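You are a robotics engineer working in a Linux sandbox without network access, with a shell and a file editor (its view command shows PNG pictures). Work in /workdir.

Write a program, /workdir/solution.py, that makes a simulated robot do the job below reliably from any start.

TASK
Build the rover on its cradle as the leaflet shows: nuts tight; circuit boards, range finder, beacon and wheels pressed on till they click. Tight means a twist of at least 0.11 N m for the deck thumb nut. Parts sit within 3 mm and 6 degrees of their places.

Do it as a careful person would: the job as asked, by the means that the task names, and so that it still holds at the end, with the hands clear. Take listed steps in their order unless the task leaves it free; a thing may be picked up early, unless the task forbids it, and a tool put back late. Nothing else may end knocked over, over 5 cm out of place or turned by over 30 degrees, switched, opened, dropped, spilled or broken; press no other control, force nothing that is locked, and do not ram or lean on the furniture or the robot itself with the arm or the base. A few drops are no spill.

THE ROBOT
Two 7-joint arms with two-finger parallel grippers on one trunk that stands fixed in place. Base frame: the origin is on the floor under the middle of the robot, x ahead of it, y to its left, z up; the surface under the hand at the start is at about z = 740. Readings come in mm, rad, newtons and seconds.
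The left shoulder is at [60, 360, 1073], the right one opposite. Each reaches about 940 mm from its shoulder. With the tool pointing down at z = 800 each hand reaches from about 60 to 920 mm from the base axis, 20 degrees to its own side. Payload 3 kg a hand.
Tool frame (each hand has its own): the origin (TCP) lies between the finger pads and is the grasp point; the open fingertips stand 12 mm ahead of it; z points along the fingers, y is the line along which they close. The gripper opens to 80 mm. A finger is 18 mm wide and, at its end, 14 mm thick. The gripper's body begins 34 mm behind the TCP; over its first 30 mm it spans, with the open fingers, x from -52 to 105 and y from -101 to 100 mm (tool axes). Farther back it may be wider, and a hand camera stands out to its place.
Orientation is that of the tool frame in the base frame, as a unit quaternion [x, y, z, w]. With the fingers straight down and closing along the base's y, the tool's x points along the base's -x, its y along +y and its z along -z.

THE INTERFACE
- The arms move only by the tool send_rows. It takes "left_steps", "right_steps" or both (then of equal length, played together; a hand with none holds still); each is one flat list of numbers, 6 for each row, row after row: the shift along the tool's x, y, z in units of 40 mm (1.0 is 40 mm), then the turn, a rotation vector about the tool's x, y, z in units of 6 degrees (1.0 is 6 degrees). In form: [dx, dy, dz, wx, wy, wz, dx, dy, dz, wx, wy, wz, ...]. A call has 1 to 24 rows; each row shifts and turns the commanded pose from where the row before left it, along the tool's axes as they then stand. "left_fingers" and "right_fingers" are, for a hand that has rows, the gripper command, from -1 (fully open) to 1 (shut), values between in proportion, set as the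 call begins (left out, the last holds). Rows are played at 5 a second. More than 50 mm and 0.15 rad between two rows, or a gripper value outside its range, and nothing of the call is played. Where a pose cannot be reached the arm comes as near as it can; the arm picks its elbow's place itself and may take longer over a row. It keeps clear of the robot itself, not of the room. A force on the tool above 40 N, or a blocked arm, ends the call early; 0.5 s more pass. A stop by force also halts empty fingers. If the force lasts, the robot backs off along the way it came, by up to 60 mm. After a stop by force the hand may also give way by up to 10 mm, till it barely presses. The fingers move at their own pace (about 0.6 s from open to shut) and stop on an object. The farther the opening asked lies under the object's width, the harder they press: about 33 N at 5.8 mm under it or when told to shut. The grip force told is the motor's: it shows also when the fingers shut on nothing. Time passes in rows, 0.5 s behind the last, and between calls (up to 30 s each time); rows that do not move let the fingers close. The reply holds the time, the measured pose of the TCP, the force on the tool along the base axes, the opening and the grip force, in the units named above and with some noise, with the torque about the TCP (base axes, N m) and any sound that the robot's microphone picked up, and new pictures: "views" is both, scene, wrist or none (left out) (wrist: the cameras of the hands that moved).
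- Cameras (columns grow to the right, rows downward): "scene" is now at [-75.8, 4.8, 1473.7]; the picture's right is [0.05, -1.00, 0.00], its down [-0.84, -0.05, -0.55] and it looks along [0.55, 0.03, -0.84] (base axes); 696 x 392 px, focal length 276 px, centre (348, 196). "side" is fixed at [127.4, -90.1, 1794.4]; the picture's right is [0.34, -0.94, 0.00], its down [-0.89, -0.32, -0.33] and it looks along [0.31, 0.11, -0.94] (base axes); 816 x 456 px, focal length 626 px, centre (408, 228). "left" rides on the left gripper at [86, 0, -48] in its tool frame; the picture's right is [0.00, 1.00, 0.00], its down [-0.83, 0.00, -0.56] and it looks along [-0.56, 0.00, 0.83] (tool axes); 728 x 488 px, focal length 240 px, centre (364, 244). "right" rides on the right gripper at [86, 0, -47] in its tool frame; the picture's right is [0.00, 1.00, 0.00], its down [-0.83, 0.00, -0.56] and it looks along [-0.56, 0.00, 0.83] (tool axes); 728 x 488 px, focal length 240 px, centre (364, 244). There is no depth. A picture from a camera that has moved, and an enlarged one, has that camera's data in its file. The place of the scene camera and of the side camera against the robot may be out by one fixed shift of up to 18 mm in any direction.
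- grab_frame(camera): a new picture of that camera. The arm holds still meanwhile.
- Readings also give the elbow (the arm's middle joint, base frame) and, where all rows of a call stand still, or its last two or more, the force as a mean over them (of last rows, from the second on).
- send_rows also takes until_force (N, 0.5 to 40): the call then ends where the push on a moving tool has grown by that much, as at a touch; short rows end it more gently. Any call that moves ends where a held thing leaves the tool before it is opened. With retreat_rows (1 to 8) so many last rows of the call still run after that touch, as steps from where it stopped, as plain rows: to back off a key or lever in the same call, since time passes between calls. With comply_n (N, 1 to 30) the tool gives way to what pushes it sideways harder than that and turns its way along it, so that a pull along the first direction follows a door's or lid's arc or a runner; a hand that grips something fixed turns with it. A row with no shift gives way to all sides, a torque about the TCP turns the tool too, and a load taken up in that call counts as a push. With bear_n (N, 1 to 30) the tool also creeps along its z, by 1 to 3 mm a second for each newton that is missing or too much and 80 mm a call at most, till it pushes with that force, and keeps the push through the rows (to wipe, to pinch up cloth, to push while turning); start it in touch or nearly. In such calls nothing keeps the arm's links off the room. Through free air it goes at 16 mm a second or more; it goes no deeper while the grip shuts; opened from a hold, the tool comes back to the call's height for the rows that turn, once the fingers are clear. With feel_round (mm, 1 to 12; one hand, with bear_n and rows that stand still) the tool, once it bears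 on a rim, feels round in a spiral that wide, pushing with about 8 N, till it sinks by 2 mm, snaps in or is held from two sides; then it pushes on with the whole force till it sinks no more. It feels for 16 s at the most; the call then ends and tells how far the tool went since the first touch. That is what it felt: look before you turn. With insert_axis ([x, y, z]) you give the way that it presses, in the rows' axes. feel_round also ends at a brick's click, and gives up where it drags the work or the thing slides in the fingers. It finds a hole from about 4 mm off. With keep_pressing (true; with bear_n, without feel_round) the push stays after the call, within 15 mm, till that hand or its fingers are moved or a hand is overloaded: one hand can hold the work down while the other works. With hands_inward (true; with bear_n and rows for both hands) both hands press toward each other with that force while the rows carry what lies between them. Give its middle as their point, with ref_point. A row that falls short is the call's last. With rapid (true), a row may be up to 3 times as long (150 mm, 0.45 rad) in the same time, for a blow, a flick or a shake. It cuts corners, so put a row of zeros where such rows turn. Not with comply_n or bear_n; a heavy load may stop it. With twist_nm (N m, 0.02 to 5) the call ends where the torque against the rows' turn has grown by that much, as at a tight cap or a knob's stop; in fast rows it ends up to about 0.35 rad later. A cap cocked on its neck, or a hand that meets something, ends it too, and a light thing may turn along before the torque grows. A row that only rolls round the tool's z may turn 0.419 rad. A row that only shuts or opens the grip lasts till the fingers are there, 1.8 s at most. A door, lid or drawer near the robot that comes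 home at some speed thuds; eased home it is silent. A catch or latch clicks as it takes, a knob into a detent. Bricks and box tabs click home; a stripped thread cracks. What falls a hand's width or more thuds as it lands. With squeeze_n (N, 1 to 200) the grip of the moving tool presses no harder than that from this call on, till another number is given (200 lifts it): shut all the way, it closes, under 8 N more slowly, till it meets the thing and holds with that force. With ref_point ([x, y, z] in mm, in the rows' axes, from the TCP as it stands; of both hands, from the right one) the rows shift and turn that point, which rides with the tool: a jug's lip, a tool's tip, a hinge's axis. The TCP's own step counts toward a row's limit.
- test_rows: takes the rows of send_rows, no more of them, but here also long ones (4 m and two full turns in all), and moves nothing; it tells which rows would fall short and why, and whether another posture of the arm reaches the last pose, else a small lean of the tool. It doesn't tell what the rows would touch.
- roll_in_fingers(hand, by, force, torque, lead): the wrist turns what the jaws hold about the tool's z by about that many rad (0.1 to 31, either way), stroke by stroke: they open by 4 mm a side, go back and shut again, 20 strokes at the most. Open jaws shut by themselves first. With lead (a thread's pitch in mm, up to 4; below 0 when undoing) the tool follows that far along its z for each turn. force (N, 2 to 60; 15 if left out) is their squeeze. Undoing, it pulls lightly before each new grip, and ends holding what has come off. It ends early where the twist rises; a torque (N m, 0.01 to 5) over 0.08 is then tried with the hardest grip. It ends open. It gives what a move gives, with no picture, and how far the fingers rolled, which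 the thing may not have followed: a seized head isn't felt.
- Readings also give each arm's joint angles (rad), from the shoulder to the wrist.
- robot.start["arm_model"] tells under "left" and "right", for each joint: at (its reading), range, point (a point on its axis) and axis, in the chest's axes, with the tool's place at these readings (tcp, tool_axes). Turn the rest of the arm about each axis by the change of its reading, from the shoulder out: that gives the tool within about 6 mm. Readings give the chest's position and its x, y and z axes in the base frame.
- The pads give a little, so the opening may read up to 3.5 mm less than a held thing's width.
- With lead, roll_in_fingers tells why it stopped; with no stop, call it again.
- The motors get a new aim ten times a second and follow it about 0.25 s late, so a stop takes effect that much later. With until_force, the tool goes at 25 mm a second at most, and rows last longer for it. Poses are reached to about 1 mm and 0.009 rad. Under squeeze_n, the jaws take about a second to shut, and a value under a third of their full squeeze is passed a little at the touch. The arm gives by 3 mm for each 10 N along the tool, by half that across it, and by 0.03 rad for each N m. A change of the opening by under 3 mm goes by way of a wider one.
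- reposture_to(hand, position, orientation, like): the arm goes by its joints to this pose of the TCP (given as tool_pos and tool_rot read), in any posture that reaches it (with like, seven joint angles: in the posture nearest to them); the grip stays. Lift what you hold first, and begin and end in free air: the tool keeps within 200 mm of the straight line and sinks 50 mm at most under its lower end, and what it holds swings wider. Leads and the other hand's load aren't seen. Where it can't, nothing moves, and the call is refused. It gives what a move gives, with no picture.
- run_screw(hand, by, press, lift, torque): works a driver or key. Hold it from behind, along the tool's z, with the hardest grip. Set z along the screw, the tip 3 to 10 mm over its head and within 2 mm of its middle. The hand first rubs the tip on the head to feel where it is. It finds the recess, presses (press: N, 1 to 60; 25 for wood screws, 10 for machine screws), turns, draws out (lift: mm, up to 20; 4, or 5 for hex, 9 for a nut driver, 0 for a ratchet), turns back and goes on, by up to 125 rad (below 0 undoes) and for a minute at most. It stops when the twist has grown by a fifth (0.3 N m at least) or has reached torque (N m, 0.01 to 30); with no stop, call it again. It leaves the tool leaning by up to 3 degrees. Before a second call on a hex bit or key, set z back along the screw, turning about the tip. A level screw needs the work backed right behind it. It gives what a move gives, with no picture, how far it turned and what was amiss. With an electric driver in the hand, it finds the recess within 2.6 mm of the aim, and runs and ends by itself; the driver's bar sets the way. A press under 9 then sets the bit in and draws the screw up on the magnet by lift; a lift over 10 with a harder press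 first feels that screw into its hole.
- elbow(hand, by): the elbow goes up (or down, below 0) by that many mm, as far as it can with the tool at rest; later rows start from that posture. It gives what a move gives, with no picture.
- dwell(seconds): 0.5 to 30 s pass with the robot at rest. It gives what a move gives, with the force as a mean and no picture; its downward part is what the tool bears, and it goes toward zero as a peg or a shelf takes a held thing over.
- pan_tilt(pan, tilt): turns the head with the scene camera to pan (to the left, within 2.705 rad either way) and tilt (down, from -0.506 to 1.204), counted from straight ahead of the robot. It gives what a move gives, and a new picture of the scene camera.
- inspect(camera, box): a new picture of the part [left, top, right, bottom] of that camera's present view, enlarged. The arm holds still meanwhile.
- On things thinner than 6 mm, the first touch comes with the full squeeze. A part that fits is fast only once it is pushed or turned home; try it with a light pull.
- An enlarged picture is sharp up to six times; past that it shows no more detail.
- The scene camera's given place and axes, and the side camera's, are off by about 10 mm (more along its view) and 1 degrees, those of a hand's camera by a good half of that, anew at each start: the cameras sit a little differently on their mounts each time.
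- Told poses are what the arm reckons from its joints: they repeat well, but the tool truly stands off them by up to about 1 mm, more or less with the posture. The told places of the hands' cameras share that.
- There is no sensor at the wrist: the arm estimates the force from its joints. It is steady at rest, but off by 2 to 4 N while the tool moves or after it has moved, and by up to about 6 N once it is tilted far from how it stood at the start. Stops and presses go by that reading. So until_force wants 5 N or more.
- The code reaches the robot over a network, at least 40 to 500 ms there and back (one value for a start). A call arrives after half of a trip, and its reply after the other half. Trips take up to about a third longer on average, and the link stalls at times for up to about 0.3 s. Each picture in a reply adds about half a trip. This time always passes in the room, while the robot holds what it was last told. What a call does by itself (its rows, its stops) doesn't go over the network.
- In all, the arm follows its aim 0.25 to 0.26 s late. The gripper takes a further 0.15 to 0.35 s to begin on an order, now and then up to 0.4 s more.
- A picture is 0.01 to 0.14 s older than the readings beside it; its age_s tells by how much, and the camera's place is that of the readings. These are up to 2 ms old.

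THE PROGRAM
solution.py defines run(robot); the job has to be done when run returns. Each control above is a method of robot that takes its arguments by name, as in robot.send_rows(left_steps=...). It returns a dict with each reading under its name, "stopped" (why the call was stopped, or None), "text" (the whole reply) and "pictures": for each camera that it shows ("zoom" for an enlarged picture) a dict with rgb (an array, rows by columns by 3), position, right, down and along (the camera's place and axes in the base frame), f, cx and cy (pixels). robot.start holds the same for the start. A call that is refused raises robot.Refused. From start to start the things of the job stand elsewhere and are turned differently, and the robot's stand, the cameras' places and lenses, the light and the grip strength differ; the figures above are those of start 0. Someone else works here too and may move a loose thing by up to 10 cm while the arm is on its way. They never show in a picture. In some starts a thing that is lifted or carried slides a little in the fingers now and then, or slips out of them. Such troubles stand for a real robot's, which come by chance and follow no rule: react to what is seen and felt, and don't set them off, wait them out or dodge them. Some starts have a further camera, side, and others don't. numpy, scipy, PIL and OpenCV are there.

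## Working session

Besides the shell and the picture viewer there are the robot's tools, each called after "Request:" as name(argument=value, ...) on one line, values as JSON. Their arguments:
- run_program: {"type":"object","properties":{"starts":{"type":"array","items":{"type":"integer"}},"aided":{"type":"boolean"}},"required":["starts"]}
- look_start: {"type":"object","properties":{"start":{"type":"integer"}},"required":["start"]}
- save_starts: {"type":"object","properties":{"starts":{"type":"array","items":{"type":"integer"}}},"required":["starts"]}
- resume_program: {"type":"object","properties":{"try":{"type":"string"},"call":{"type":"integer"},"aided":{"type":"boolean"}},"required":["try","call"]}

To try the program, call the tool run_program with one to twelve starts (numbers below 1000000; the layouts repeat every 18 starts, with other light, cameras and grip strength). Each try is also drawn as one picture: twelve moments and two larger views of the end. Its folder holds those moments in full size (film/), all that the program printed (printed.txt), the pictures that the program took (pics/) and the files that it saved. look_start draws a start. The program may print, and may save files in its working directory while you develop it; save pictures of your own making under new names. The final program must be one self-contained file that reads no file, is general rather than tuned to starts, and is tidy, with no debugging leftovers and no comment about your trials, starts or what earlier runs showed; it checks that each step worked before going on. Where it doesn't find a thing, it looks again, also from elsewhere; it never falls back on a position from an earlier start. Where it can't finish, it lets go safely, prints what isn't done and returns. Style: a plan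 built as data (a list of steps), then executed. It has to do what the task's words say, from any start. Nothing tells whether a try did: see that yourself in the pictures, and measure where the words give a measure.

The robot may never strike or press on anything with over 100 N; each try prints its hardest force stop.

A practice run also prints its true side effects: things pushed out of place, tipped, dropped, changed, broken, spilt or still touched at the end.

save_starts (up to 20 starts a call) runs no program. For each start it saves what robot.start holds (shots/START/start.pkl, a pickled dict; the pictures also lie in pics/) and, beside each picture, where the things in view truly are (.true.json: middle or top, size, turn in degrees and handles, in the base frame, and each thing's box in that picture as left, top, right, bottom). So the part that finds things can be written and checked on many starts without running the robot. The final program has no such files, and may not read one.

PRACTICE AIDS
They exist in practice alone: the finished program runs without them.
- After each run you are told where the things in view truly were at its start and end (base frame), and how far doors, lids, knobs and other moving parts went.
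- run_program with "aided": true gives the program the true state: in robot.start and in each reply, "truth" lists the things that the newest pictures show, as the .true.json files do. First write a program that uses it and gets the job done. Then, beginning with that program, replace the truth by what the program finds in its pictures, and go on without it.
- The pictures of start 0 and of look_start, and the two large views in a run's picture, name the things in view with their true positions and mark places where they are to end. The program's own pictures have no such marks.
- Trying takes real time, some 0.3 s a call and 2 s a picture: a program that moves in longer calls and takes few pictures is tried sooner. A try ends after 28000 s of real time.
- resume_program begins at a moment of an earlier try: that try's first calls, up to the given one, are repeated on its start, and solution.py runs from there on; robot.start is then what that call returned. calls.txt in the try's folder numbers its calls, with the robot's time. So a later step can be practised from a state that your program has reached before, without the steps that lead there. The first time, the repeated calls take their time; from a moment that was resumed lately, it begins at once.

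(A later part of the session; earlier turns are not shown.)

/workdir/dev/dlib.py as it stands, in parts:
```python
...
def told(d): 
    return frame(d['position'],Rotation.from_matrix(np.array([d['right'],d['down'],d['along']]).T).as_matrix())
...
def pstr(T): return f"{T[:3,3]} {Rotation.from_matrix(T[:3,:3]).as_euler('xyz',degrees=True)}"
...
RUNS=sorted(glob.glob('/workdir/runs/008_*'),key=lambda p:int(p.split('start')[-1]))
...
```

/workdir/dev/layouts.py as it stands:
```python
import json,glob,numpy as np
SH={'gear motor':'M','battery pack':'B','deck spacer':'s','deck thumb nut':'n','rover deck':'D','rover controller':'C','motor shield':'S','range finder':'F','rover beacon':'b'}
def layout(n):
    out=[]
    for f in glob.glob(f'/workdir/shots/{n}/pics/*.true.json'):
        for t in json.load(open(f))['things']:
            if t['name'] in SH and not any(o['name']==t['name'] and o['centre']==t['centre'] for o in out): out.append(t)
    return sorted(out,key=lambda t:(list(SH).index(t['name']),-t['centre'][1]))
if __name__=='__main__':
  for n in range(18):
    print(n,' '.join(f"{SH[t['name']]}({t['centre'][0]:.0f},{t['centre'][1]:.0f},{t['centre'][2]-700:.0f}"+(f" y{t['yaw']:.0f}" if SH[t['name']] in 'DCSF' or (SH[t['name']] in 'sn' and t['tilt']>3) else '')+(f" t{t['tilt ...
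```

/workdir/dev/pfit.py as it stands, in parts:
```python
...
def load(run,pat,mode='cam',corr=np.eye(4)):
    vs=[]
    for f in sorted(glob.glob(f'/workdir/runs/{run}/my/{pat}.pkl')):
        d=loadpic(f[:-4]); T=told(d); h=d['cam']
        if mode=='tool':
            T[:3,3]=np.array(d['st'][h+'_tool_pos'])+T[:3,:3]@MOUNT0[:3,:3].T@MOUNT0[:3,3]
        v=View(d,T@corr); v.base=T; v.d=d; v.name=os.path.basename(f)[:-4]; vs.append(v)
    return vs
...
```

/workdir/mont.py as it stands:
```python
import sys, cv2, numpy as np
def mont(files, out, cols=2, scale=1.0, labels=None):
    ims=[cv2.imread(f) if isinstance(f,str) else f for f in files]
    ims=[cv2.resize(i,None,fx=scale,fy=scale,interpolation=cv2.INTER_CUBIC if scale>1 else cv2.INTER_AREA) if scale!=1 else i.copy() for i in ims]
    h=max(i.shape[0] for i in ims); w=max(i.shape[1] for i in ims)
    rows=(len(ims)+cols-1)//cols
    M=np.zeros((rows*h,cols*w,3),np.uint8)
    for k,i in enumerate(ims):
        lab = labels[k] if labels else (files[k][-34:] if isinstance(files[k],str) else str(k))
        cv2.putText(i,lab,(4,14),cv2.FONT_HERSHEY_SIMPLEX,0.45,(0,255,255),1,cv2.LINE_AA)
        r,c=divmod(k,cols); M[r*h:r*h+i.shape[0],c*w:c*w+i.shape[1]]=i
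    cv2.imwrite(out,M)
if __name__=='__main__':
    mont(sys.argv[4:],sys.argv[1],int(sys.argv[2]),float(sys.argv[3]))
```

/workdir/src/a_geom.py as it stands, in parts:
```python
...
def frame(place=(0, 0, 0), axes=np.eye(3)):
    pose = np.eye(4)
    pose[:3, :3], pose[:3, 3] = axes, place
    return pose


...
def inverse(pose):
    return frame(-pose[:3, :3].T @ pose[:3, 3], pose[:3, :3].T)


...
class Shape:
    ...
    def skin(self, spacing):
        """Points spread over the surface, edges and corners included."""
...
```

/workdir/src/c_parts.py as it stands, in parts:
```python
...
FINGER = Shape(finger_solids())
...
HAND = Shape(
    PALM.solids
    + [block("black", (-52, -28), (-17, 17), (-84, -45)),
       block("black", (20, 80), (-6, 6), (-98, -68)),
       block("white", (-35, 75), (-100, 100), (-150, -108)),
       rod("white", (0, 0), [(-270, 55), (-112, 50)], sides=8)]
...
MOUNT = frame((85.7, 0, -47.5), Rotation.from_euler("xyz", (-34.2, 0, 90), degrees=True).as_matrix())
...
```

```bash
cd /workdir; cat src/e_arm.py; cat solution.py | tail -120; cat dev/dlib.py; cat dev/t_survey.py
```

```text
# ----------------------------------------------------------------------------
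# The arms
# ----------------------------------------------------------------------------

class Trouble(Exception):
    """A step did not go as it should."""


class Link:
    """The robot, with its latest readings."""

    def __init__(self, robot):
        self.robot, self.readings = robot, dict(robot.start)

    def call(self, control, **arguments):
        try:
            reply = getattr(self.robot, control)(**arguments)
        except self.robot.Refused as refusal:
            raise Trouble(f"{control} was refused: {refusal}") from None
        self.readings.update(reply)
        return reply


def pointing_down(place, yaw=0.0, lean=0.0):
    """A tool pose with the fingers down; a lean above zero raises the camera's side."""
    return shift(*place) @ turn(Z, yaw) @ turn(Y, 180 + lean)


class Arm:
    ROW_SHIFT, ROW_TURN = 40.0, np.radians(6)

    def __init__(self, link, name, side):
        self.link, self.name, self.side = link, name, side
        start = link.readings
        model = start["arm_model"][name]
        chest = frame(start["chest position"], np.array(start["chest axes"]).T)
        self.rest, self.limits = np.array(model["at"]), np.array(model["range"]).T
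        self.pivots, self.axes = moved(chest, model["point"]), unit(np.array(model["axis"]) @ chest[:3, :3].T)
        self.flange = chest @ frame(model["tcp"], Rotation.from_matrix(np.array(model["tool_axes"]).T).as_matrix())
        self.lens = start["pictures"][name]
        self.mount, self.aim, self.light = MOUNT, self.pose, np.zeros(3)
        self.home = pointing_down((400, 400 * side, 1180), -25 * side)

    def reading(self, what):
        return self.link.readings[f"{self.name}_{what}"]

    @property
    def pose(self):
        return frame(self.reading("tool_pos"), Rotation.from_quat(self.reading("tool_rot")).as_matrix())

    @property
    def joints(self):
        return np.array(self.reading("joint angles"))

    @property
    def opening(self):
        return self.reading("gripper_width")

    def forward(self, joints):
        """For rows of joint angles: the tool poses, and each joint's place and axis."""
        chain = np.tile(np.eye(4), (len(joints), 1, 1))
        places, axes = [], []
        for pivot, axis, angle in zip(self.pivots, self.axes, (joints - self.rest).T):
            places.append(chain[:, :3, :3] @ pivot + chain[:, :3, 3])
            axes.append(chain[:, :3, :3] @ axis)
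            chain[:, :3, :3] = chain[:, :3, :3] @ Rotation.from_rotvec(np.outer(angle, axis)).as_matrix()
            chain[:, :3, 3] = places[-1] - chain[:, :3, :3] @ pivot
        return chain @ self.flange, np.stack(places, 1), np.stack(axes, 1)

    def solve(self, poses, near=None):
        """Joint angles with the elbow up for each tool pose, and a strain (infinite where out of reach)."""
        poses = np.reshape(poses, (-1, 4, 4))
        low, high = self.limits + [[0.1, 0.1, 0.1, 0.4, 0.1, 0.75, 0.1], [-0.1] * 7]
        if near is None:
            joints = np.tile([0, 0.3, 0, 2.0, 0, 0.9, 0], (len(poses), 1))
            outward = poses[:, :3, 3] - 200 * poses[:, :3, 2] - self.pivots[0]
            joints[:, 0] = self.axes[0, 2] * np.arctan2(outward[:, 1], outward[:, 0])
            tools, _, axes = self.forward(joints)
            have, want = tools[:, :3, 1], poses[:, :3, 1]
            roll = np.arctan2((np.cross(have, want) * axes[:, 6]).sum(1), (have * want).sum(1))
            middle = (low[6] + high[6]) / 2
            joints[:, 6] = (roll - middle + np.pi) % (2 * np.pi) - np.pi + middle
        else:
            joints = np.array(np.broadcast_to(near, (len(poses), 7)))
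        for settle in np.arange(20) >= 14:
            tools, places, axes = self.forward(joints)
            miss = np.c_[(poses - tools)[:, :3, 3] / 300,
                         Rotation.from_matrix(poses[:, :3, :3] @ tools[:, :3, :3].transpose(0, 2, 1)).as_rotvec()]
            slopes = np.concatenate([np.cross(axes, tools[:, None, :3, 3] - places) / 300, axes], 2)
            normal, pull = slopes @ slopes.transpose(0, 2, 1) + 1e-3 * np.eye(7), slopes @ miss[..., None]
            normal[:, 2, 2] += 0.01
            pull[:, 2, 0] -= 0.0 if settle else 0.01 * joints[:, 2]
            step = np.linalg.solve(normal, pull)[..., 0]
            joints = np.clip(joints + step / np.maximum(1, 2 * np.abs(step).max(1, keepdims=True)), low, high)
        room = np.minimum(joints - low, high - joints)
        strain = ((1 - room / 0.5).clip(0) ** 2).sum(1) + joints[:, 2] ** 2 + 0.3 * joints[:, 4] ** 2
        return joints, np.where((np.linalg.norm(miss, axis=1) < 0.004) & (np.abs(joints[:, 2]) < 0.6), strain, np.inf)

    def swing(self, pose, joints):
        """Goes through free air by the joints."""
        reply = self.link.call("reposture_to", hand=self.name, position=pose[:3, 3].tolist(), like=joints.tolist(),
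                               orientation=Rotation.from_matrix(pose[:3, :3]).as_quat().tolist())
        self.aim = self.pose if reply["stopped"] else pose
        return reply

    def rows(self, rows, opening=None, **options):
        if opening is not None:
            options[self.name + "_fingers"] = float(np.clip(1 - opening / 40, -1, 1))
        return self.link.call("send_rows", **{self.name + "_steps": np.ravel(rows).tolist()}, **options)

    def glide(self, pose, stride=30.0, **options):
        """Goes straight to the pose, by so many mm a row at the most."""
        twist = twist_between(self.aim, pose)
        count = int(np.clip(np.ceil(max(np.linalg.norm(twist[:3]) / stride, np.linalg.norm(twist[3:]) / 0.1)), 1, 24))
        axes = [nudged(self.aim, twist * i / count)[:3, :3] for i in range(count)]
        reply = self.rows([np.r_[twist[:3] @ a / self.ROW_SHIFT, twist[3:] @ a / self.ROW_TURN] / count for a in axes], **options)
        self.aim = self.pose if reply["stopped"] else pose
        return reply

    def jaws(self, opening, **options):
        return self.rows(np.zeros(6), opening, **options)

    def look(self, point=None, size=0.0):
        """A picture from the hand's camera: all of it, or enlarged to so many mm round a point."""
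        if point is None:
            picture = self.link.call("grab_frame", camera=self.name)["pictures"][self.name]
        else:
            whole = np.array(self.lens["rgb"].shape[1::-1])
            local = moved(inverse(self.pose @ self.mount), point)
            scale = self.lens["f"] / max(local[2], 10.0)
            half = whole / 2 * np.clip(size * scale / whole[1], 1 / 6, 1)
            middle = np.clip((self.lens["cx"], self.lens["cy"]) + scale * local[:2], half, whole - half)
            box = np.round(np.r_[middle - half, middle + half]).astype(int).tolist()
            picture = self.link.call("inspect", camera=self.name, box=box)["pictures"]["zoom"]
        axes = Rotation.from_matrix(np.array([picture[k] for k in ("right", "down", "along")]).T).as_matrix()
        tool = frame(self.reading("tool_pos"), axes @ MOUNT[:3, :3].T)
        return View(picture, tool, self.mount, self.opening)
    @property
    def opening(self):
        return self.reading("gripper_width")

    def forward(self, joints):
        """For rows of joint angles: the tool poses, and each joint's place and axis."""
        chain = np.tile(np.eye(4), (len(joints), 1, 1))
        places, axes = [], []
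        for pivot, axis, angle in zip(self.pivots, self.axes, (joints - self.rest).T):
            places.append(chain[:, :3, :3] @ pivot + chain[:, :3, 3])
            axes.append(chain[:, :3, :3] @ axis)
            chain[:, :3, :3] = chain[:, :3, :3] @ Rotation.from_rotvec(np.outer(angle, axis)).as_matrix()
            chain[:, :3, 3] = places[-1] - chain[:, :3, :3] @ pivot
        return chain @ self.flange, np.stack(places, 1), np.stack(axes, 1)

    def solve(self, poses, near=None):
        """Joint angles with the elbow up for each tool pose, and a strain (infinite where out of reach)."""
        poses = np.reshape(poses, (-1, 4, 4))
        low, high = self.limits + [[0.1, 0.1, 0.1, 0.4, 0.1, 0.75, 0.1], [-0.1] * 7]
        if near is None:
            joints = np.tile([0, 0.3, 0, 2.0, 0, 0.9, 0], (len(poses), 1))
            outward = poses[:, :3, 3] - 200 * poses[:, :3, 2] - self.pivots[0]
            joints[:, 0] = self.axes[0, 2] * np.arctan2(outward[:, 1], outward[:, 0])
            tools, _, axes = self.forward(joints)
            have, want = tools[:, :3, 1], poses[:, :3, 1]
            roll = np.arctan2((np.cross(have, want) * axes[:, 6]).sum(1), (have * want).sum(1))
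            middle = (low[6] + high[6]) / 2
            joints[:, 6] = (roll - middle + np.pi) % (2 * np.pi) - np.pi + middle
        else:
            joints = np.array(np.broadcast_to(near, (len(poses), 7)))
        for settle in np.arange(20) >= 14:
            tools, places, axes = self.forward(joints)
            miss = np.c_[(poses - tools)[:, :3, 3] / 300,
                         Rotation.from_matrix(poses[:, :3, :3] @ tools[:, :3, :3].transpose(0, 2, 1)).as_rotvec()]
            slopes = np.concatenate([np.cross(axes, tools[:, None, :3, 3] - places) / 300, axes], 2)
            normal, pull = slopes @ slopes.transpose(0, 2, 1) + 1e-3 * np.eye(7), slopes @ miss[..., None]
            normal[:, 2, 2] += 0.01
            pull[:, 2, 0] -= 0.0 if settle else 0.01 * joints[:, 2]
            step = np.linalg.solve(normal, pull)[..., 0]
            joints = np.clip(joints + step / np.maximum(1, 2 * np.abs(step).max(1, keepdims=True)), low, high)
        room = np.minimum(joints - low, high - joints)
        strain = ((1 - room / 0.5).clip(0) ** 2).sum(1) + joints[:, 2] ** 2 + 0.3 * joints[:, 4] ** 2
        return joints, np.where((np.linalg.norm(miss, axis=1) < 0.004) & (np.abs(joints[:, 2]) < 0.6), strain, np.inf)

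    def swing(self, pose, joints):
        """Goes through free air by the joints."""
        reply = self.link.call("reposture_to", hand=self.name, position=pose[:3, 3].tolist(), like=joints.tolist(),
                               orientation=Rotation.from_matrix(pose[:3, :3]).as_quat().tolist())
        self.aim = self.pose if reply["stopped"] else pose
        return reply

    def rows(self, rows, opening=None, **options):
        if opening is not None:
            options[self.name + "_fingers"] = float(np.clip(1 - opening / 40, -1, 1))
        return self.link.call("send_rows", **{self.name + "_steps": np.ravel(rows).tolist()}, **options)

    def glide(self, pose, stride=30.0, **options):
        """Goes straight to the pose, by so many mm a row at the most."""
        twist = twist_between(self.aim, pose)
        count = int(np.clip(np.ceil(max(np.linalg.norm(twist[:3]) / stride, np.linalg.norm(twist[3:]) / 0.1)), 1, 24))
        axes = [nudged(self.aim, twist * i / count)[:3, :3] for i in range(count)]
        reply = self.rows([np.r_[twist[:3] @ a / self.ROW_SHIFT, twist[3:] @ a / self.ROW_TURN] / count for a in axes], **options)
        self.aim = self.pose if reply["stopped"] else pose
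        return reply

    def jaws(self, opening, **options):
        return self.rows(np.zeros(6), opening, **options)

    def look(self, point=None, size=0.0):
        """A picture from the hand's camera: all of it, or enlarged to so many mm round a point."""
        if point is None:
            picture = self.link.call("grab_frame", camera=self.name)["pictures"][self.name]
        else:
            whole = np.array(self.lens["rgb"].shape[1::-1])
            local = moved(inverse(self.pose @ self.mount), point)
            scale = self.lens["f"] / max(local[2], 10.0)
            half = whole / 2 * np.clip(size * scale / whole[1], 1 / 6, 1)
            middle = np.clip((self.lens["cx"], self.lens["cy"]) + scale * local[:2], half, whole - half)
            box = np.round(np.r_[middle - half, middle + half]).astype(int).tolist()
            picture = self.link.call("inspect", camera=self.name, box=box)["pictures"]["zoom"]
        axes = Rotation.from_matrix(np.array([picture[k] for k in ("right", "down", "along")]).T).as_matrix()
        tool = frame(self.reading("tool_pos"), axes @ MOUNT[:3, :3].T)
        return View(picture, tool, self.mount, self.opening, self.cast)

import os,pickle,json,glob
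START=int(os.getcwd().split('start')[-1])
exec(open('/workdir/dev/layouts.py').read().split("if __name__")[0])
def dump(name,arm,v):
    os.makedirs('my',exist_ok=True); cv2.imwrite(f'my/{name}.png',v.rgb[...,::-1])
    pickle.dump(dict(f=v.f,cx=v.centre[0]+.5,cy=v.centre[1]+.5,tool=v.tool,opening=v.opening,arm=arm.name),open(f'my/{name}.pkl','wb'))
def go(arm,pose):
    q,s=arm.solve(pose)
    if not np.isfinite(s[0]): return False
    try: arm.swing(pose,q[0])
    except Trouble as e: print(e); return False
    return True
def run(robot):
    link=Link(robot); arms=[Arm(link,'left',1),Arm(link,'right',-1)]
    L=layout(START%18); M=[t['centre'] for t in L if t['name']=='gear motor']; c=np.array([M[0][0]+49,(M[0][1]+M[1][1])/2,776])
    for a in arms:
        go(a,a.home); p=a.pose[:3,3].copy(); link.call('dwell',seconds=1); print('drift',np.round(a.pose[:3,3]-p,2))
        for i,w in enumerate((80,12)):
            a.jaws(w); dump(f'finger_{a.name}{i}',a,a.look(moved(a.pose,(0,0,0)),110))
        a.jaws(80); dump(f'home_{a.name}',a,a.look())
    for a in arms:
        eye=c+[-30,225*a.side,370]; T=pointing_down((0,0,0),90*a.side,20); T[:3,3]=eye-(T@MOUNT)[:3,3]
        if not go(a,T): print('no station')
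        dump(f'chassis_{a.name}',a,a.look(c,170))
        for i,(x,y) in enumerate(((-140,110),(100,110),(-140,370),(100,370))):
            dump(f'tile_{a.name}{i}',a,a.look(c+[x,y*a.side,-30],320))
        mine=[t for t in L if (t['centre'][1]>c[1])==(a.side>0)]
        for k,t in enumerate(mine):
            if t['name'] in('deck spacer','deck thumb nut') and t['tilt']<5 and k%2: continue
            P=np.array(t['centre'])
            for yaw in np.random.RandomState(START+k).permutation([0,45,90,135,180,-45,-90,-135]):
                T=pointing_down(P+[0,0,135],yaw)
                if P[0]>c[0]+100 and abs(yaw)>50: continue
                if go(a,T):
                    dump(f'close_{SH[t["name"]]}{k}_{a.name}',a,a.look(P,max(t['size'])*1.2+30)); break
        go(a,shift(z=100)@a.pose); go(a,a.home)
import os,sys,pickle,glob,json,time
os.environ['OMP_NUM_THREADS']='1'; os.environ['OPENBLAS_NUM_THREADS']='1'
sys.path.insert(0,'/workdir')
from mont import mont
for f in sorted(glob.glob('/workdir/src/[a-z]_*.py')): exec(compile(open(f).read(),f,'exec'))
np.set_printoptions(precision=2,suppress=True,linewidth=200)
def told(d): 
    return frame(d['position'],Rotation.from_matrix(np.array([d['right'],d['down'],d['along']]).T).as_matrix())
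def loadpic(path):
    d=pickle.load(open(path+'.pkl','rb')); d['rgb']=cv2.imread(path+'.png')[...,::-1].copy(); return d
def draw(view,items,img=None,up=1,gain=1.0):
    img=(view.rgb[...,::-1].astype(np.float32)*gain).clip(0,255).astype(np.uint8) if img is None else img
    if up!=1: img=cv2.resize(img,None,fx=up,fy=up,interpolation=cv2.INTER_CUBIC)
    img=np.ascontiguousarray(img)
    for shape,pose in items:
        e=Edges(view,shape,pose,1)
        if not e.count: continue
        w=e.terms(pose,.25)[1]
        for p,k in zip(view.project(moved(pose,e.points)),w):
            q=(p+.5)*up-.5
            img[int(round(q[1])),int(round(q[0]))]=(0,255,0) if k>.4 else (255,0,255)
    return img

def pstr(T): return f"{T[:3,3]} {Rotation.from_matrix(T[:3,:3]).as_euler('xyz',degrees=True)}"
def loadview(path,mount=MOUNT,**k):
    d=loadpic(path); v=View(d,d['tool'],mount,d['opening'],**k); v.name=path; return v
RUNS=sorted(glob.glob('/workdir/runs/008_*'),key=lambda p:int(p.split('start')[-1]))
exec(open('/workdir/dev/layouts.py').read().split("if __name__")[0])
def truth_chassis(r):
    L=layout(int(r.split('start')[-1])%18); m=[t['centre'] for t in L if t['name']=='gear motor']
    return shift(round((m[0][0]+49)/10)*10,round((m[0][1]+m[1][1])/20)*10,775.8)
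def mounts(): return pickle.load(open('/workdir/dev/mounts.pkl','rb'))
GROUND=np.dstack([lattice(np.arange(-225,200,5.),np.arange(-600,600,5.)),np.full((240,85),-32.)]).reshape(-1,3)
def colourmap(v):
    cols=np.array([(90,150,200),(130,110,80),(0,0,0),(0,230,255),(0,120,255),(0,0,220),(0,200,0),(255,60,0),(255,255,255),(170,170,170)],np.float32)
    t=v.table[:,:10]; c=cols[t.argmax(1)]; w=t.max(1,keepdims=True).clip(0,.7)/.7
    return (c*w+(1-w)*np.array([255,0,255])).astype(np.uint8)[v.codes]
exec(open('/workdir/dev/dlib.py').read())
M=mounts(); L=pickle.load(open('dev/labels.pkl','rb')); ims=[]
CODE=dict(deck='D',wheel='W',shield='S',battery='B',controller='C',motor='M',beacon='b',finder='F',nut='n',spacer='s')
for k in KINDS.values(): k.least_merit=.1
for r in [f'/workdir/runs/008_start{k}' for k in sys.argv[2:]]:
    C=truth_chassis(r); t0=time.time(); sc=Scene(C); vs=[]
    for a in('left','right'):
        for n in [f'tile_{a}{i}' for i in range(4)]+[f'home_{a}']:
            v=loadview(f'{r}/my/{n}',M[r,a]); v.sort_colours(sc.ground(8).reshape(-1,3),np.zeros(3)); vs.append(v)
    sc.leaflet=fit([(v,LEAFLET) for v in vs[4::5]],sc.leaflet,doubt(20,.5,.1,3),40)[0]
    vs=vs[:4]+vs[5:9]; sc.leaflet=fit([(v,LEAFLET) for v in vs],sc.leaflet,doubt(20,.5,.1,3),8)[0]; line=''
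    lab=L[r]+[('W',C@shift(60,150*s,2)@turn(X,90),None) for s in SIDES]
    for name,kind in KINDS.items():
        acc=sc.spot(vs,kind,sc.ground()); S=kind.shape; n=kind.count
        if name==sys.argv[1]:
            for c in (acc*8)[:8 if n>1 else 2]:
                P=moved(c[1],S.middle); v=max(vs,key=lambda v:np.minimum(v.project(P),v.size-v.project(P)).min()); q=v.project(P); h=int(S.radius*1.6/v.pixel_size(P))
                im=np.vstack([cv2.resize(cv2.getRectSubPix(i,(2*h,2*h),tuple(map(float,q))),(200,200),interpolation=0) for i in(draw(v,[(S,c[1])],gain=1.3),colourmap(v))])
                cv2.putText(im,f'{c[0]:.2f} {moved(inverse(C),c[1][:3,3]).round()}',(0,195),0,.42,(0,255,255)); ims.append(im)
        sc.things+=[Thing(kind,c[1]) for c in acc[:n]]; line+=f' {CODE[name]}'
        for c in acc[:n]:
            d,p=min(((np.linalg.norm(moved(c[1],S.middle)-moved(p,S.middle)),p) for k,p,t in lab if k==CODE[name]),key=lambda x:x[0])
            ang=gap(c[1],p)[1] if name in('deck','shield','controller','motor','finder','battery') else np.degrees(np.arccos(np.clip(c[1][:3,2]@p[:3,2],-1,1)))
            if name in('battery','spacer','wheel'): ang=min(ang,180-ang)
            line+=f' {c[0]*100:.0f}'+(f'[{d:.0f}mm]' if d>4 else '')+(f'[{ang:.0f}deg]' if ang>7 else '')
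        line+=f'({acc[n][0]*100:.0f})' if len(acc)>n else ''
    print(r[-7:],f'{time.time()-t0:.0f}s',line,flush=True)
if ims: mont(ims,'v/a.png',8)
```

```bash
cd /workdir; ls start0/pics runs; python3 dev/layouts.py | head -60; ls runs/008_start0 runs/008_start0/my | head -70
```

```text
runs:
002_start0
003_start0
004_start0
005_start0
005_start1
005_start2
005_start3
006_start0
006_start18
006_start36
006_start54
006_start72
007_start23
007_start29
007_start34
007_start41
007_start47
007_start52
008_start0
008_start10
008_start12
008_start13
008_start15
008_start16
008_start19
008_start2
008_start22
008_start26
008_start3
008_start7

start0/pics:
000_left.json
000_left.png
000_right.json
000_right.png
000_scene.json
000_scene.png
000_side.json
000_side.png
0 M(431,156,59) M(432,-155,59) B(477,-234,57) s(319,352,46 y-175 t90) s(598,347,51) s(380,305,59) s(322,301,59) n(253,-28,46) n(351,-89,54) n(492,-102,54) n(576,-353,50 y-9 t90) D(490,262,64 y-90) C(433,-436,49 y55) S(287,-134,53 y159 t9) F(272,366,61 y-135) b(395,97,65)
1 M(631,106,59) M(632,-205,59) B(677,-257,57) s(488,329,51) s(544,101,59) s(812,8,51) s(463,-101,51) n(482,-210,54) n(747,-260,54) n(483,-285,54) n(633,-428,46) D(690,212,64 y-90) C(552,-465,49 y-81) S(533,-95,59 y179) F(586,43,69 y95) b(553,210,65)
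2 M(581,6,59) M(582,-305,59) B(757,-468,56 t10) s(684,236,51) s(400,-2,51) s(407,-180,51) s(552,-260,59) n(403,-97,46) n(535,-398,54) n(589,-401,54) n(432,-426,54) D(640,112,64 y-90) C(488,-561,49 y-139) S(649,-505,53 y79 t9) F(505,87,57 y-146 t90) b(432,-244,65)
3 M(632,156,59) M(632,-156,59) B(717,-383,49) s(602,352,46 y2 t90) s(497,297,59) s(458,175,51) s(482,-9,59) n(626,-200,54) n(462,-242,46) n(835,-287,46) n(623,-385,46) D(752,305,63 y103 t9) C(743,-222,57 y-21) S(474,-298,55 y-84 t19) F(531,-69,69 y163) b(499,-168,65)
4 M(481,6,59) M(482,-305,59) B(592,-455,57) s(356,7,59) s(312,-12,51) s(483,-44,59) s(319,-209,51) n(550,-230,54) n(609,-243,54) n(407,-257,54) n(451,-578,46) D(615,146,61 y96 t9) C(340,-396,57 y-22) S(457,-508,53 y160 t8) F(402,-56,69 y-175) b(347,46,65)
5 M(531,6,59) M(532,-305,59) B(720,-442,54 t11) s(542,232,51) s(373,129,51) s(517,127,59) s(417,-16,59) n(411,-257,54) n(511,-424,54) n(394,-437,54) n(570,-511,46) D(628,146,64 y-91) C(545,-607,49 y25) S(575,-381,57 y4) F(450,243,61 y14) b(657,-339,65)
6 M(531,106,59) M(531,-206,59) B(714,-372,54 t15) s(599,349,51) s(349,177,51) s(346,103,51) s(569,-166,59) n(515,40,54) n(462,-261,54) n(542,-262,54) n(640,-312,54) D(590,212,64 y-90) C(604,-469,49 y-134) S(443,-453,49 y-156) F(387,68,69 y68) b(428,138,65)
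7 M(581,156,59) M(582,-155,59) B(665,-271,57) s(476,384,51) s(568,223,59) s(417,4,46 y89 t90) s(767,-12,51) n(506,15,54) n(544,-79,54) n(408,-246,46) n(517,-365,46) D(693,292,64 y81) C(812,-307,49 y-172) S(651,-391,49 y154) F(575,-252,69 y150) b(447,-93,65)
8 M(531,106,59) M(532,-205,59) B(600,-290,57) s(443,303,51) s(691,129,59) s(369,5,51) s(369,-21,46 y90 t90) n(498,41,54) n(369,-165,46) n(388,-243,54) n(407,-290,54) D(607,230,64 y75) C(600,-436,49 y-163) S(502,-347,57 y21) F(575,-148,69 y-124) b(393,194,65)
9 M(531,106,59) M(532,-205,59) B(619,-285,57) s(578,323,51) s(692,87,59) s(421,74,59) s(621,65,59) n(447,-87,54) n(428,-164,54) n(750,-297,46) n(495,-360,54) D(590,212,64 y-90) C(425,-421,54 y28 t6) S(387,-280,57 y-59) F(572,46,69 y-95) b(471,92,65)
10 M(581,156,59) M(582,-155,59) B(781,-315,54 t7) s(764,187,46 y-92 t90) s(682,109,59) s(515,93,59) s(742,66,59) n(483,120,54) n(613,110,54) n(571,86,54) n(640,-274,54) D(636,274,64 y83) C(640,-382,53 y-146 t7) S(506,-384,49 y101) F(437,-115,69 y-1) b(529,-112,65)
11 M(431,156,59) M(432,-155,59) B(554,-221,57) s(364,191,59) s(557,188,59) s(265,-7,51) s(299,-98,59) n(404,-78,54) n(311,-129,54) n(251,-268,46) n(605,-358,46) D(490,262,64 y-90) C(447,-252,57 y85) S(472,-444,49 y131) F(595,37,69 y-89) b(321,124,65)
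12 M(482,106,59) M(482,-206,59) B(622,-265,57) s(303,205,51) s(640,127,59) s(413,90,59) s(405,-2,59) n(611,36,54) n(425,-403,50 y6 t90) n(329,-456,46) n(433,-480,46) D(540,212,64 y-90) C(372,-163,57 y-68) S(636,-375,56 y28 t15) F(313,-40,61 y-124) b(423,-261,65)
13 M(481,156,59) M(482,-155,59) B(656,-286,57 t11) s(447,367,51) s(424,297,59) s(342,156,59) s(398,131,59) n(321,103,48 y160 t26) n(547,86,54) n(332,-196,54) n(347,-266,54) D(611,299,61 y-87 t9) C(398,-432,49 y18) S(490,-348,55 y-23 t14) F(481,-263,69 y134) b(467,240,65)
14 M(631,6,59) M(632,-305,59) B(723,-374,57) s(544,220,51) s(548,38,59) s(572,-44,59) s(464,-49,51) n(460,-135,46) n(634,-244,54) n(586,-262,54) n(811,-404,50 y83 t90) D(690,112,64 y-90) C(566,-576,49 y-114) S(563,-375,57 y-26) F(487,116,69 y-98) b(757,-54,65)
15 M(531,156,59) M(532,-155,59) B(497,-388,49) s(389,327,59) s(474,259,59) s(689,107,59) s(646,77,59) n(553,-79,54) n(442,-100,54) n(610,-102,54) n(611,-194,54) D(590,262,64 y-90) C(386,-226,57 y10) S(569,-261,57 y-131) F(358,-12,49 y-124 t90) b(499,-206,65)
16 M(531,106,59) M(532,-205,59) B(559,-278,57) s(349,205,51) s(550,66,59) s(713,32,46 y-103 t90) s(386,-101,59) n(372,1,48 y-153 t23) n(457,-32,54) n(390,-181,54) n(642,-403,50 y-113 t90) D(590,212,64 y-90) C(412,-251,57 y141) S(466,-503,49 y-112) F(636,-142,69 y81) b(450,57,65)
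17 M(582,6,59) M(582,-306,59) B(611,-383,57) s(417,163,51) s(474,13,59) s(555,-59,59) s(404,-174,51) n(679,-244,54) n(605,-246,54) n(502,-439,54) n(488,-519,46) D(640,112,64 y-90) C(646,-541,49 y0) S(424,-273,53 y178 t9) F(464,188,69 y64) b(652,-42,65)
runs/008_start0:
calls.txt
film
film.png
my
pics
printed.txt
solution.py

runs/008_start0/my:
chassis_left.pkl
chassis_left.png
chassis_right.pkl
chassis_right.png
close_B1_right.pkl
close_B1_right.png
close_C6_right.pkl
close_C6_right.png
close_D5_left.pkl
close_D5_left.png
close_M0_left.pkl
close_M0_left.png
close_M0_right.pkl
close_M0_right.png
close_b7_left.pkl
close_b7_left.png
close_n2_right.pkl
close_n2_right.png
close_n4_right.pkl
close_n4_right.png
close_n5_right.pkl
close_n5_right.png
close_s2_left.pkl
close_s2_left.png
finger_left0.pkl
finger_left0.png
finger_left1.pkl
finger_left1.png
finger_right0.pkl
finger_right0.png
finger_right1.pkl
finger_right1.png
home_left.pkl
home_left.png
home_right.pkl
home_right.png
tile_left0.pkl
tile_left0.png
tile_left1.pkl
tile_left1.png
tile_left2.pkl
tile_left2.png
tile_left3.pkl
tile_left3.png
tile_right0.pkl
tile_right0.png
tile_right1.pkl
tile_right1.png
tile_right2.pkl
tile_right2.png
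tile_right3.pkl
tile_right3.png
```

View /workdir/start0/pics/000_side.png

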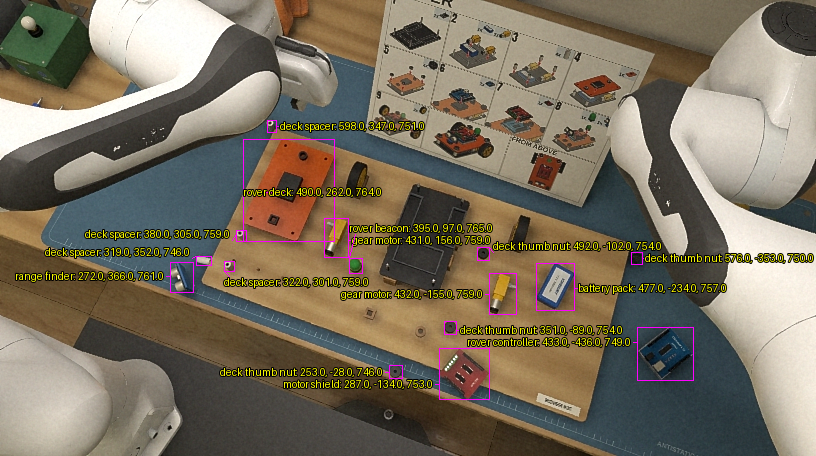

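```bash
cd /workdir; ls v; ls runs/002_start0/pics runs/003_start0/pics | head -80; python3 -c "
import pickle
d=pickle.load(open('shots/0/start.pkl','rb'))
print(d.keys()); print(d['text'][:1500] if 'text' in d else '')
print(d['arm_model']['left'])
"; head -c 2500 runs/008_start0/calls.txt
```

```text
a.png
b.png
c.png
runs/002_start0/pics:
000_left.json
000_left.png
000_right.json
000_right.png
000_scene.json
000_scene.png
000_side.json
000_side.png
001_zoom.json
001_zoom.png
002_zoom.json
002_zoom.png
003_zoom.json
003_zoom.png
004_zoom.json
004_zoom.png
005_zoom.json
005_zoom.png
006_zoom.json
006_zoom.png
007_zoom.json
007_zoom.png
008_zoom.json
008_zoom.png
009_zoom.json
009_zoom.png

runs/003_start0/pics:
000_left.json
000_left.png
000_right.json
000_right.png
000_scene.json
000_scene.png
000_side.json
000_side.png
003_left.json
003_left.png
004_zoom.json
004_zoom.png
005_zoom.json
005_zoom.png
006_zoom.json
006_zoom.png
007_zoom.json
007_zoom.png
008_zoom.json
008_zoom.png
009_zoom.json
009_zoom.png
012_zoom.json
012_zoom.png
014_zoom.json
014_zoom.png
016_zoom.json
016_zoom.png
019_zoom.json
019_zoom.png
021_zoom.json
021_zoom.png
024_zoom.json
024_zoom.png
026_zoom.json
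026_zoom.png
027_scene.json
027_scene.png
028_zoom.json
028_zoom.png
029_zoom.json
029_zoom.png
dict_keys(['stopped', 'text', 'clock', 'left_tool_pos', 'left_tool_rot', 'left_contact_force', 'left_wrist_torque', 'left_gripper_width', 'left_grasp_force', 'left_joint angles', 'left_elbow', 'right_tool_pos', 'right_tool_rot', 'right_contact_force', 'right_wrist_torque', 'right_gripper_width', 'right_grasp_force', 'right_joint angles', 'right_elbow', 'chest position', 'chest axes', 'head pan, tilt', 'pictures', 'arm_model'])
clock: 0.0
left_tool_pos: [491.1, 228.1, 1099.3]
left_tool_rot: [-0.001, 1.0, 0.0, 0.0]
left_contact_force: [0.0, 0.0, 0.0]
left_wrist_torque: [0.0, 0.0, 0.0]
left_gripper_width: 80.0
left_grasp_force: 0.0
left_joint angles: [0.161, -0.316, 0.126, 2.334, 0.044, 1.122, 0.262]
left_elbow: [37.9, 352.9, 1398.9]
right_tool_pos: [588.1, -296.5, 1055.0]
right_tool_rot: [-0.001, 1.0, 0.0, 0.0]
right_contact_force: [0.0, 0.0, 0.0]
right_wrist_torque: [0.0, 0.0, 0.0]
right_gripper_width: 80.0
right_grasp_force: 0.0
right_joint angles: [0.094, -0.031, 0.024, 2.149, 0.0, 1.025, 0.119]
right_elbow: [132.1, -351.2, 1391.0]
chest position: [0.0, -0.0, 1073.1]
chest axes: [[1.0, 0.0004, 0.0], [-0.0004, 1.0, 0.0], [0.0, 0.0, 1.0]]
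head pan, tilt: [0.054, 0.991]
{'at': [0.16127, -0.31538, 0.12531, 2.33333, 0.04346, 1.12207, 0.26267], 'range': [[-2.86234, 2.86234], [-1.72788, 1.72788], [-2.86234, 2.86234], [0.10472, 3.03687], [-2.86234, 2.86234], [-0.57596, 3.12414], [-3.64774, 2.07694]], 'point': [[60.0, 360.0, 0.0], [60.0, 360.0, 0.0], [-36.7, 375.7, 300.4], [38.4, 353.1, 325.8], [406.2, 250.8, 233.3], [406.2, 250.8, 233.3], [491.1, 228.1, 126.2]], 'axis': [[0.0, 0.0, -1.0], [0.1605, 0.987, 0.0], [0.3061, -0.0498, -0.9507], [0.2766, 0.9602, 0.0388], [-0.8701, 0.2331, 0.4343], [0.2586, 0.966, -0.0003], [0.0006, 0.0002, 1.0]], 'slides': [False, False, False, False, False, False, False], 'tcp': [491.1, 228.1, 26.2], 'tool_axes': [[-1.0, -0.001, 0.0006], [-0.001, 1.0, -0.0002], [-0.0006, -0.0002, -1.0]]}
1 1.9 s reposture_to
2 3.5 s dwell
3 4.4 s send_rows
4 4.5 s inspect
5 6.4 s send_rows
6 6.6 s inspect
7 8.6 s send_rows
8 8.7 s grab_frame
9 10.7 s reposture_to
10 12.3 s dwell
11 13.2 s send_rows
12 13.3 s inspect
13 15.2 s send_rows
14 15.4 s inspect
15 17.1 s send_rows
16 17.2 s grab_frame
17 20.8 s reposture_to
18 20.9 s inspect
19 21.1 s inspect
20 21.6 s inspect
21 21.9 s inspect
22 22.2 s inspect
23 26.4 s reposture_to
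24 26.5 s inspect
25 30.0 s reposture_to
26 30.2 s inspect
27 35.2 s reposture_to
28 35.3 s inspect
29 39.0 s reposture_to
30 39.1 s inspect
31 40.5 s reposture_to
32 42.5 s reposture_to
33 46.0 s reposture_to
34 46.1 s inspect
35 46.4 s inspect
36 46.6 s inspect
37 46.8 s inspect
38 47.0 s inspect
39 51.3 s reposture_to
40 51.4 s inspect
41 52.7 s reposture_to
42 52.9 s inspect
43 55.0 s reposture_to
44 55.2 s inspect
45 57.1 s reposture_to
46 57.2 s inspect
47 59.6 s reposture_to
48 59.7 s inspect
49 62.5 s reposture_to
50 62.6 s inspect
51 64.0 s reposture_to
52 65.7 s reposture_to
```

```bash
cd /workdir; python3 mont.py v/a.png 3 0.7 runs/003_start0/pics/004_zoom.png runs/003_start0/pics/005_zoom.png runs/003_start0/pics/006_zoom.png runs/003_start0/pics/007_zoom.png runs/003_start0/pics/008_zoom.png runs/003_start0/pics/009_zoom.png; cat runs/003_start0/printed.txt | head -30
```

```text
clock: 1.6
left_tool_pos: [490.9, 227.7, 1099.2]
left_tool_rot: [0.0, 1.0, 0.0, 0.0]
left_contact_force: [0.1, -0.9, 0.8]
left_wrist_torque: [-0.01, -0.02, 0.04]
left_gripper_width: 80.0
left_grasp_force: 0.1
left_joint angles: [0.161, -0.316, 0.126, 2.334, 0.044, 1.122, 0.264]
left_elbow: [37.9, 352.9, 1398.9]
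right_tool_pos: [519.2, -420.1, 1050.1]
right_tool_rot: [-0.001, 1.0, 0.0, 0.0]
right_contact_force: [0.1, 0.6, -0.7]
right_wrist_torque: [0.07, -0.13, -0.08]
right_gripper_width: 80.0
right_grasp_force: 0.1
right_joint angles: [-0.019, -0.229, -0.106, 2.381, -0.028, 0.988, -0.108]
right_elbow: [68.1, -368.9, 1399.1]
right joints allow a turn about the tool's z of: [2.269, -3.665]
chest position: [0.0, -0.1, 1073.1]
chest axes: [[1.0, -0.0002, 0.0], [0.0002, 1.0, 0.0001], [0.0, -0.0001, 1.0]]
head pan, tilt: [0.054, 0.991]
dict_keys(['stopped', 'text', 'clock', 'left_tool_pos', 'left_tool_rot', 'left_contact_force', 'left_wrist_torque', 'left_gripper_width', 'left_grasp_force', 'left_joint angles', 'left_elbow', 'right_tool_pos', 'right_tool_rot', 'right_contact_force', 'right_wrist_torque', 'right_gripper_width', 'right_grasp_force', 'right_joint angles', 'right_elbow', "right joints allow a turn about the tool's z of", 'chest position', 'chest axes', 'head pan, tilt', 'pictures'])
(array([-0.8, -0.1,  0.1]), array([0., 0., 0.]))
(array([ 0.34,  0.4 , -0.39]), array([ 0.04,  0.19, -0.23])) [0.291, 0.14, 0.367, 2.049, -0.394, 0.719, 0.913]
10 [523.02   0.   929.81] (array([-0.22, -0.6 ,  0.39]), array([-0.38,  0.13,  0.34])) [0.211, 0.572, 0.431, 1.663, 0.08, 1.379, 0.6] 6.9 9.35907244682312
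12 [441.19   0.   925.58] (array([ 0.51,  0.8 , -0.48]), array([ 0.34, -0.23, -0.23])) [0.318, 0.161, 0.438, 2.299, -0.115, 0.703, 0.836] 8.7 11.797976970672607
14 [465.6   42.27 925.58] (array([ 0.2 , -0.57, -0.28]), array([-0.27, -0.24,  0.1 ])) [0.171, 0.136, 0.49, 2.335, -0.101, 0.684, -0.309] 11.1 14.539091348648071
16 [490.    48.81 925.58] (array([-0.4 ,  0.39,  0.92]), array([ 0.41,  0.24, -0.  ])) [0.113, 0.183, 0.515, 2.272, -0.14, 0.721, -0.845] 12.7 16.697946310043335
18 [455.49 -34.51 925.58] (array([-0.19,  0.11, -0.18]), array([-0.11, -0.04,  0.18])) [0.496, 0.237, 0.291, 2.18, -0.101, 0.735, 1.644] 17.0 21.19998788833618
20 [490.  -19.4 932.1] (array([ 0.7, -0.4, -0.6]), array([ 0.24,  0.31, -0.26])) [0.344, 0.48, 0.532, 1.817, -0.532, 1.311, -0.463] 21.2 25.92552900314331
```

View /workdir/v/a.png

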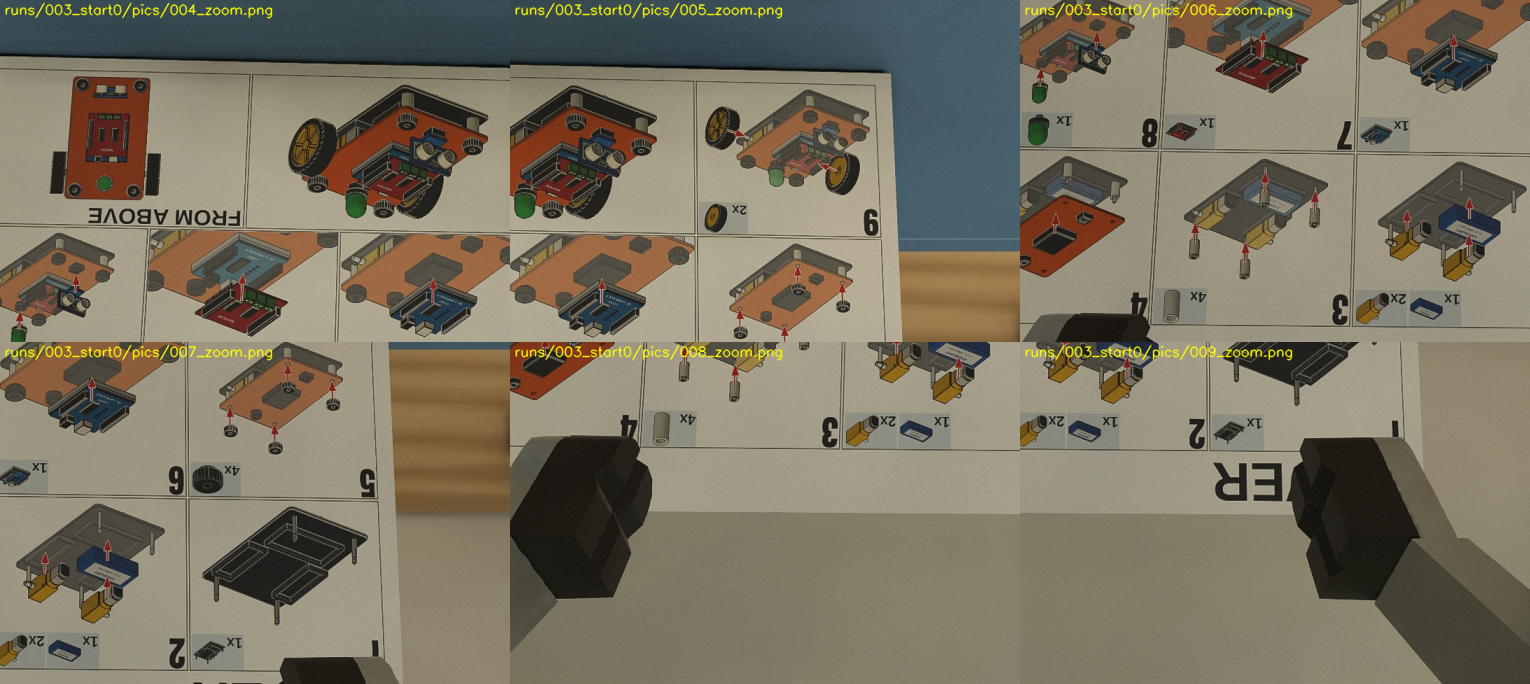

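```bash
cd /workdir; cat > dev/t.py <<'E'
exec(open('/workdir/dev/dlib.py').read())
for s in range(0,18,3):
    d=pickle.load(open(f'shots/{s}/start.pkl','rb'))
    for a in('left','right'):
        m=d['arm_model'][a]; T=frame(d[a+'_tool_pos'],Rotation.from_quat(d[a+'_tool_rot']).as_matrix())
        print(s,a,pstr(inverse(T)@told(d['pictures'][a])),d['pictures'][a]['f'],d['pictures'][a]['position'],d['chest position'])
print(pstr(MOUNT), len(FINGER.skin(2.5)), len(HAND.skin(9)))
print(json.load(open('runs/003_start0/pics/004_zoom.json')))
E
python3 dev/t.py
```

```text
0 left [ 84.8   -0.13 -47.7 ] [-34.17   0.01  89.95] 240.5 [ 406.3  227.8 1147. ] [0.0, -0.0, 1073.1]
0 right [ 86.2    0.27 -46.5 ] [-34.21   0.02  89.98] 240.5 [ 501.9 -296.4 1101.5] [0.0, -0.0, 1073.1]
3 left [ 86.5   -1.   -47.63] [-34.37   0.02  90.07] 240.5 [ 400.1  231.5 1093.9] [-0.2, -0.1, 1073.0]
3 right [ 85.3   0.2 -46.3] [-34.29   0.    89.99] 240.5 [ 457.2 -291.8 1147.8] [-0.2, -0.1, 1073.0]
6 left [ 85.8  -0.9 -47.6] [-34.14  -0.01  89.95] 240.5 [ 565.5  202.2 1094.4] [-0.1, -0.0, 1073.1]
6 right [ 85.6   0.2 -46.9] [-34.11   0.02  89.95] 240.5 [ 469.6 -281.4 1133. ] [-0.1, -0.0, 1073.1]
9 left [ 86.4   -0.53 -47.7 ] [-34.19   0.01  90.1 ] 240.5 [ 525.9  172.8 1101.4] [0.2, -0.1, 1072.9]
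9 right [ 85.7   0.4 -46.8] [-34.18   0.03  90.04] 240.5 [ 365.8 -300.2 1131.3] [0.2, -0.1, 1072.9]
12 left [ 84.7   0.4 -47.4] [-34.08  -0.2   89.94] 240.5 [ 470.9  313.7 1110.6] [0.0, 0.2, 1073.0]
12 right [ 86.7  -0.4 -46. ] [-34.13  -0.18  89.97] 240.5 [ 506.3 -181.  1074.1] [0.0, 0.2, 1073.0]
15 left [ 86.3   1.2 -47.8] [-34.17  -0.01  89.98] 240.5 [ 508.6  245.9 1151.5] [-0.1, -0.1, 1073.1]
15 right [ 85.5   -0.33 -46.5 ] [-34.19  -0.02  90.08] 240.5 [ 483.8 -153.7 1110.6] [-0.1, -0.1, 1073.1]
[ 85.7   0.  -47.5] [-34.2   0.   90. ] 904 2909
{'position': [474.2, 0.0, 1063.1], 'right': [0.0006, 1.0, -0.0003], 'down': [0.5866, -0.0002, 0.8099], 'along': [0.8099, -0.0006, -0.5866], 'f': 838.1, 'cx': 587.1, 'cy': 501.9, 'age_s': 0.127}
```

```bash
cd /workdir; cat > dev/t.py <<'E'
exec(open('/workdir/dev/dlib.py').read())
for r in RUNS[:3]:
    js=[json.load(open(f))|{'n':f} for f in sorted(glob.glob(r+'/pics/*.json')) if '000_' not in f]
    ms=sorted(glob.glob(r+'/my/*.pkl'),key=os.path.getmtime)
    print(r,len(js),len(ms))
    for m in ms:
        d=pickle.load(open(m,'rb'))
        j=min(js,key=lambda j:np.linalg.norm(np.array(j['position'])-(d['tool']@MOUNT)[:3,3])+abs(j['f']-d['f'])+abs(j['cx']-d['cx']))
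        if 'tile' not in m: print(m[-22:],(inverse(d['tool'])@told(j))[:3,3])
E
python3 dev/t.py
```

```text
/workdir/runs/008_start0 26 26
t0/my/finger_left0.pkl [ 84.82   0.42 -47.62]
t0/my/finger_left1.pkl [ 84.82   0.42 -47.62]
tart0/my/home_left.pkl [ 84.78   0.33 -47.62]
0/my/finger_right0.pkl [ 86.09  -0.04 -46.47]
0/my/finger_right1.pkl [ 86.09  -0.04 -46.48]
art0/my/home_right.pkl [ 86.09  -0.04 -46.48]
t0/my/chassis_left.pkl [ 86.33  -0.63 -47.45]
0/my/close_M0_left.pkl [ 85.5    1.26 -47.4 ]
0/my/close_s2_left.pkl [ 85.24  -1.22 -47.88]
0/my/close_D5_left.pkl [ 86.13   1.27 -47.39]
0/my/close_b7_left.pkl [ 84.52   0.72 -47.89]
0/my/chassis_right.pkl [ 85.52  -0.35 -46.7 ]
/my/close_M0_right.pkl [ 86.     0.28 -46.88]
/my/close_B1_right.pkl [ 85.77   0.26 -46.25]
/my/close_n2_right.pkl [ 85.42  -0.1  -46.52]
/my/close_n4_right.pkl [ 85.26   0.21 -46.64]
/my/close_n5_right.pkl [ 85.48   0.49 -46.82]
/my/close_C6_right.pkl [ 86.11   0.16 -46.85]
/workdir/runs/008_start2 28 28
t2/my/finger_left0.pkl [ 86.71   0.26 -47.69]
t2/my/finger_left1.pkl [ 86.8    0.21 -47.69]
tart2/my/home_left.pkl [ 86.8    0.21 -47.69]
2/my/finger_right0.pkl [ 85.75  -0.57 -46.63]
2/my/finger_right1.pkl [ 85.75  -0.57 -46.62]
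art2/my/home_right.pkl [ 85.75  -0.57 -46.52]
t2/my/chassis_left.pkl [ 84.95   0.64 -47.98]
2/my/close_M0_left.pkl [ 85.1   -1.19 -47.39]
2/my/close_s2_left.pkl [ 85.23  -1.14 -47.84]
2/my/close_D4_left.pkl [ 86.47   0.89 -47.57]
2/my/close_F5_left.pkl [ 86.87  -0.04 -47.47]
2/my/chassis_right.pkl [ 85.16  -0.09 -46.37]
/my/close_M0_right.pkl [ 85.76  -0.09 -46.47]
/my/close_B1_right.pkl [ 85.64  -0.19 -46.55]
/my/close_s2_right.pkl [ 86.06   0.29 -46.78]
/my/close_n4_right.pkl [ 85.53  -0.32 -46.46]
/my/close_n6_right.pkl [ 85.41  -0.24 -46.5 ]
/my/close_C7_right.pkl [ 85.69  -0.07 -46.43]
/my/close_S8_right.pkl [ 86.01  -0.54 -46.79]
/my/close_b9_right.pkl [ 85.25  -0.41 -46.81]
/workdir/runs/008_start3 29 29
t3/my/finger_left0.pkl [ 85.73  -1.16 -47.81]
t3/my/finger_left1.pkl [ 85.73  -1.17 -47.81]
tart3/my/home_left.pkl [ 85.73  -1.17 -47.81]
3/my/finger_right0.pkl [ 85.25   0.13 -47.02]
3/my/finger_right1.pkl [ 85.34   0.17 -47.02]
art3/my/home_right.pkl [ 85.34   0.17 -47.02]
t3/my/chassis_left.pkl [ 86.94   0.2  -47.24]
3/my/close_M0_left.pkl [ 85.71  -1.38 -48.3 ]
3/my/close_s1_left.pkl [ 85.42   1.   -46.76]
3/my/close_s2_left.pkl [ 84.84   0.36 -47.37]
3/my/close_D4_left.pkl [ 86.54   0.5  -47.99]
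3/my/chassis_right.pkl [ 85.8    0.25 -46.7 ]
/my/close_M0_right.pkl [ 85.79   0.54 -46.41]
/my/close_B1_right.pkl [ 85.92  -0.46 -46.36]
/my/close_s2_right.pkl [ 86.26   0.31 -46.17]
/my/close_n4_right.pkl [ 85.41  -0.16 -46.47]
/my/close_n6_right.pkl [ 85.49   0.47 -46.92]
/my/close_C7_right.pkl [ 85.87  -0.56 -46.86]
/my/close_S8_right.pkl [ 85.59  -0.3  -46.43]
/my/close_F9_right.pkl [ 85.87  -0.37 -46.44]
my/close_b10_right.pkl [ 85.39   0.18 -46.46]
```

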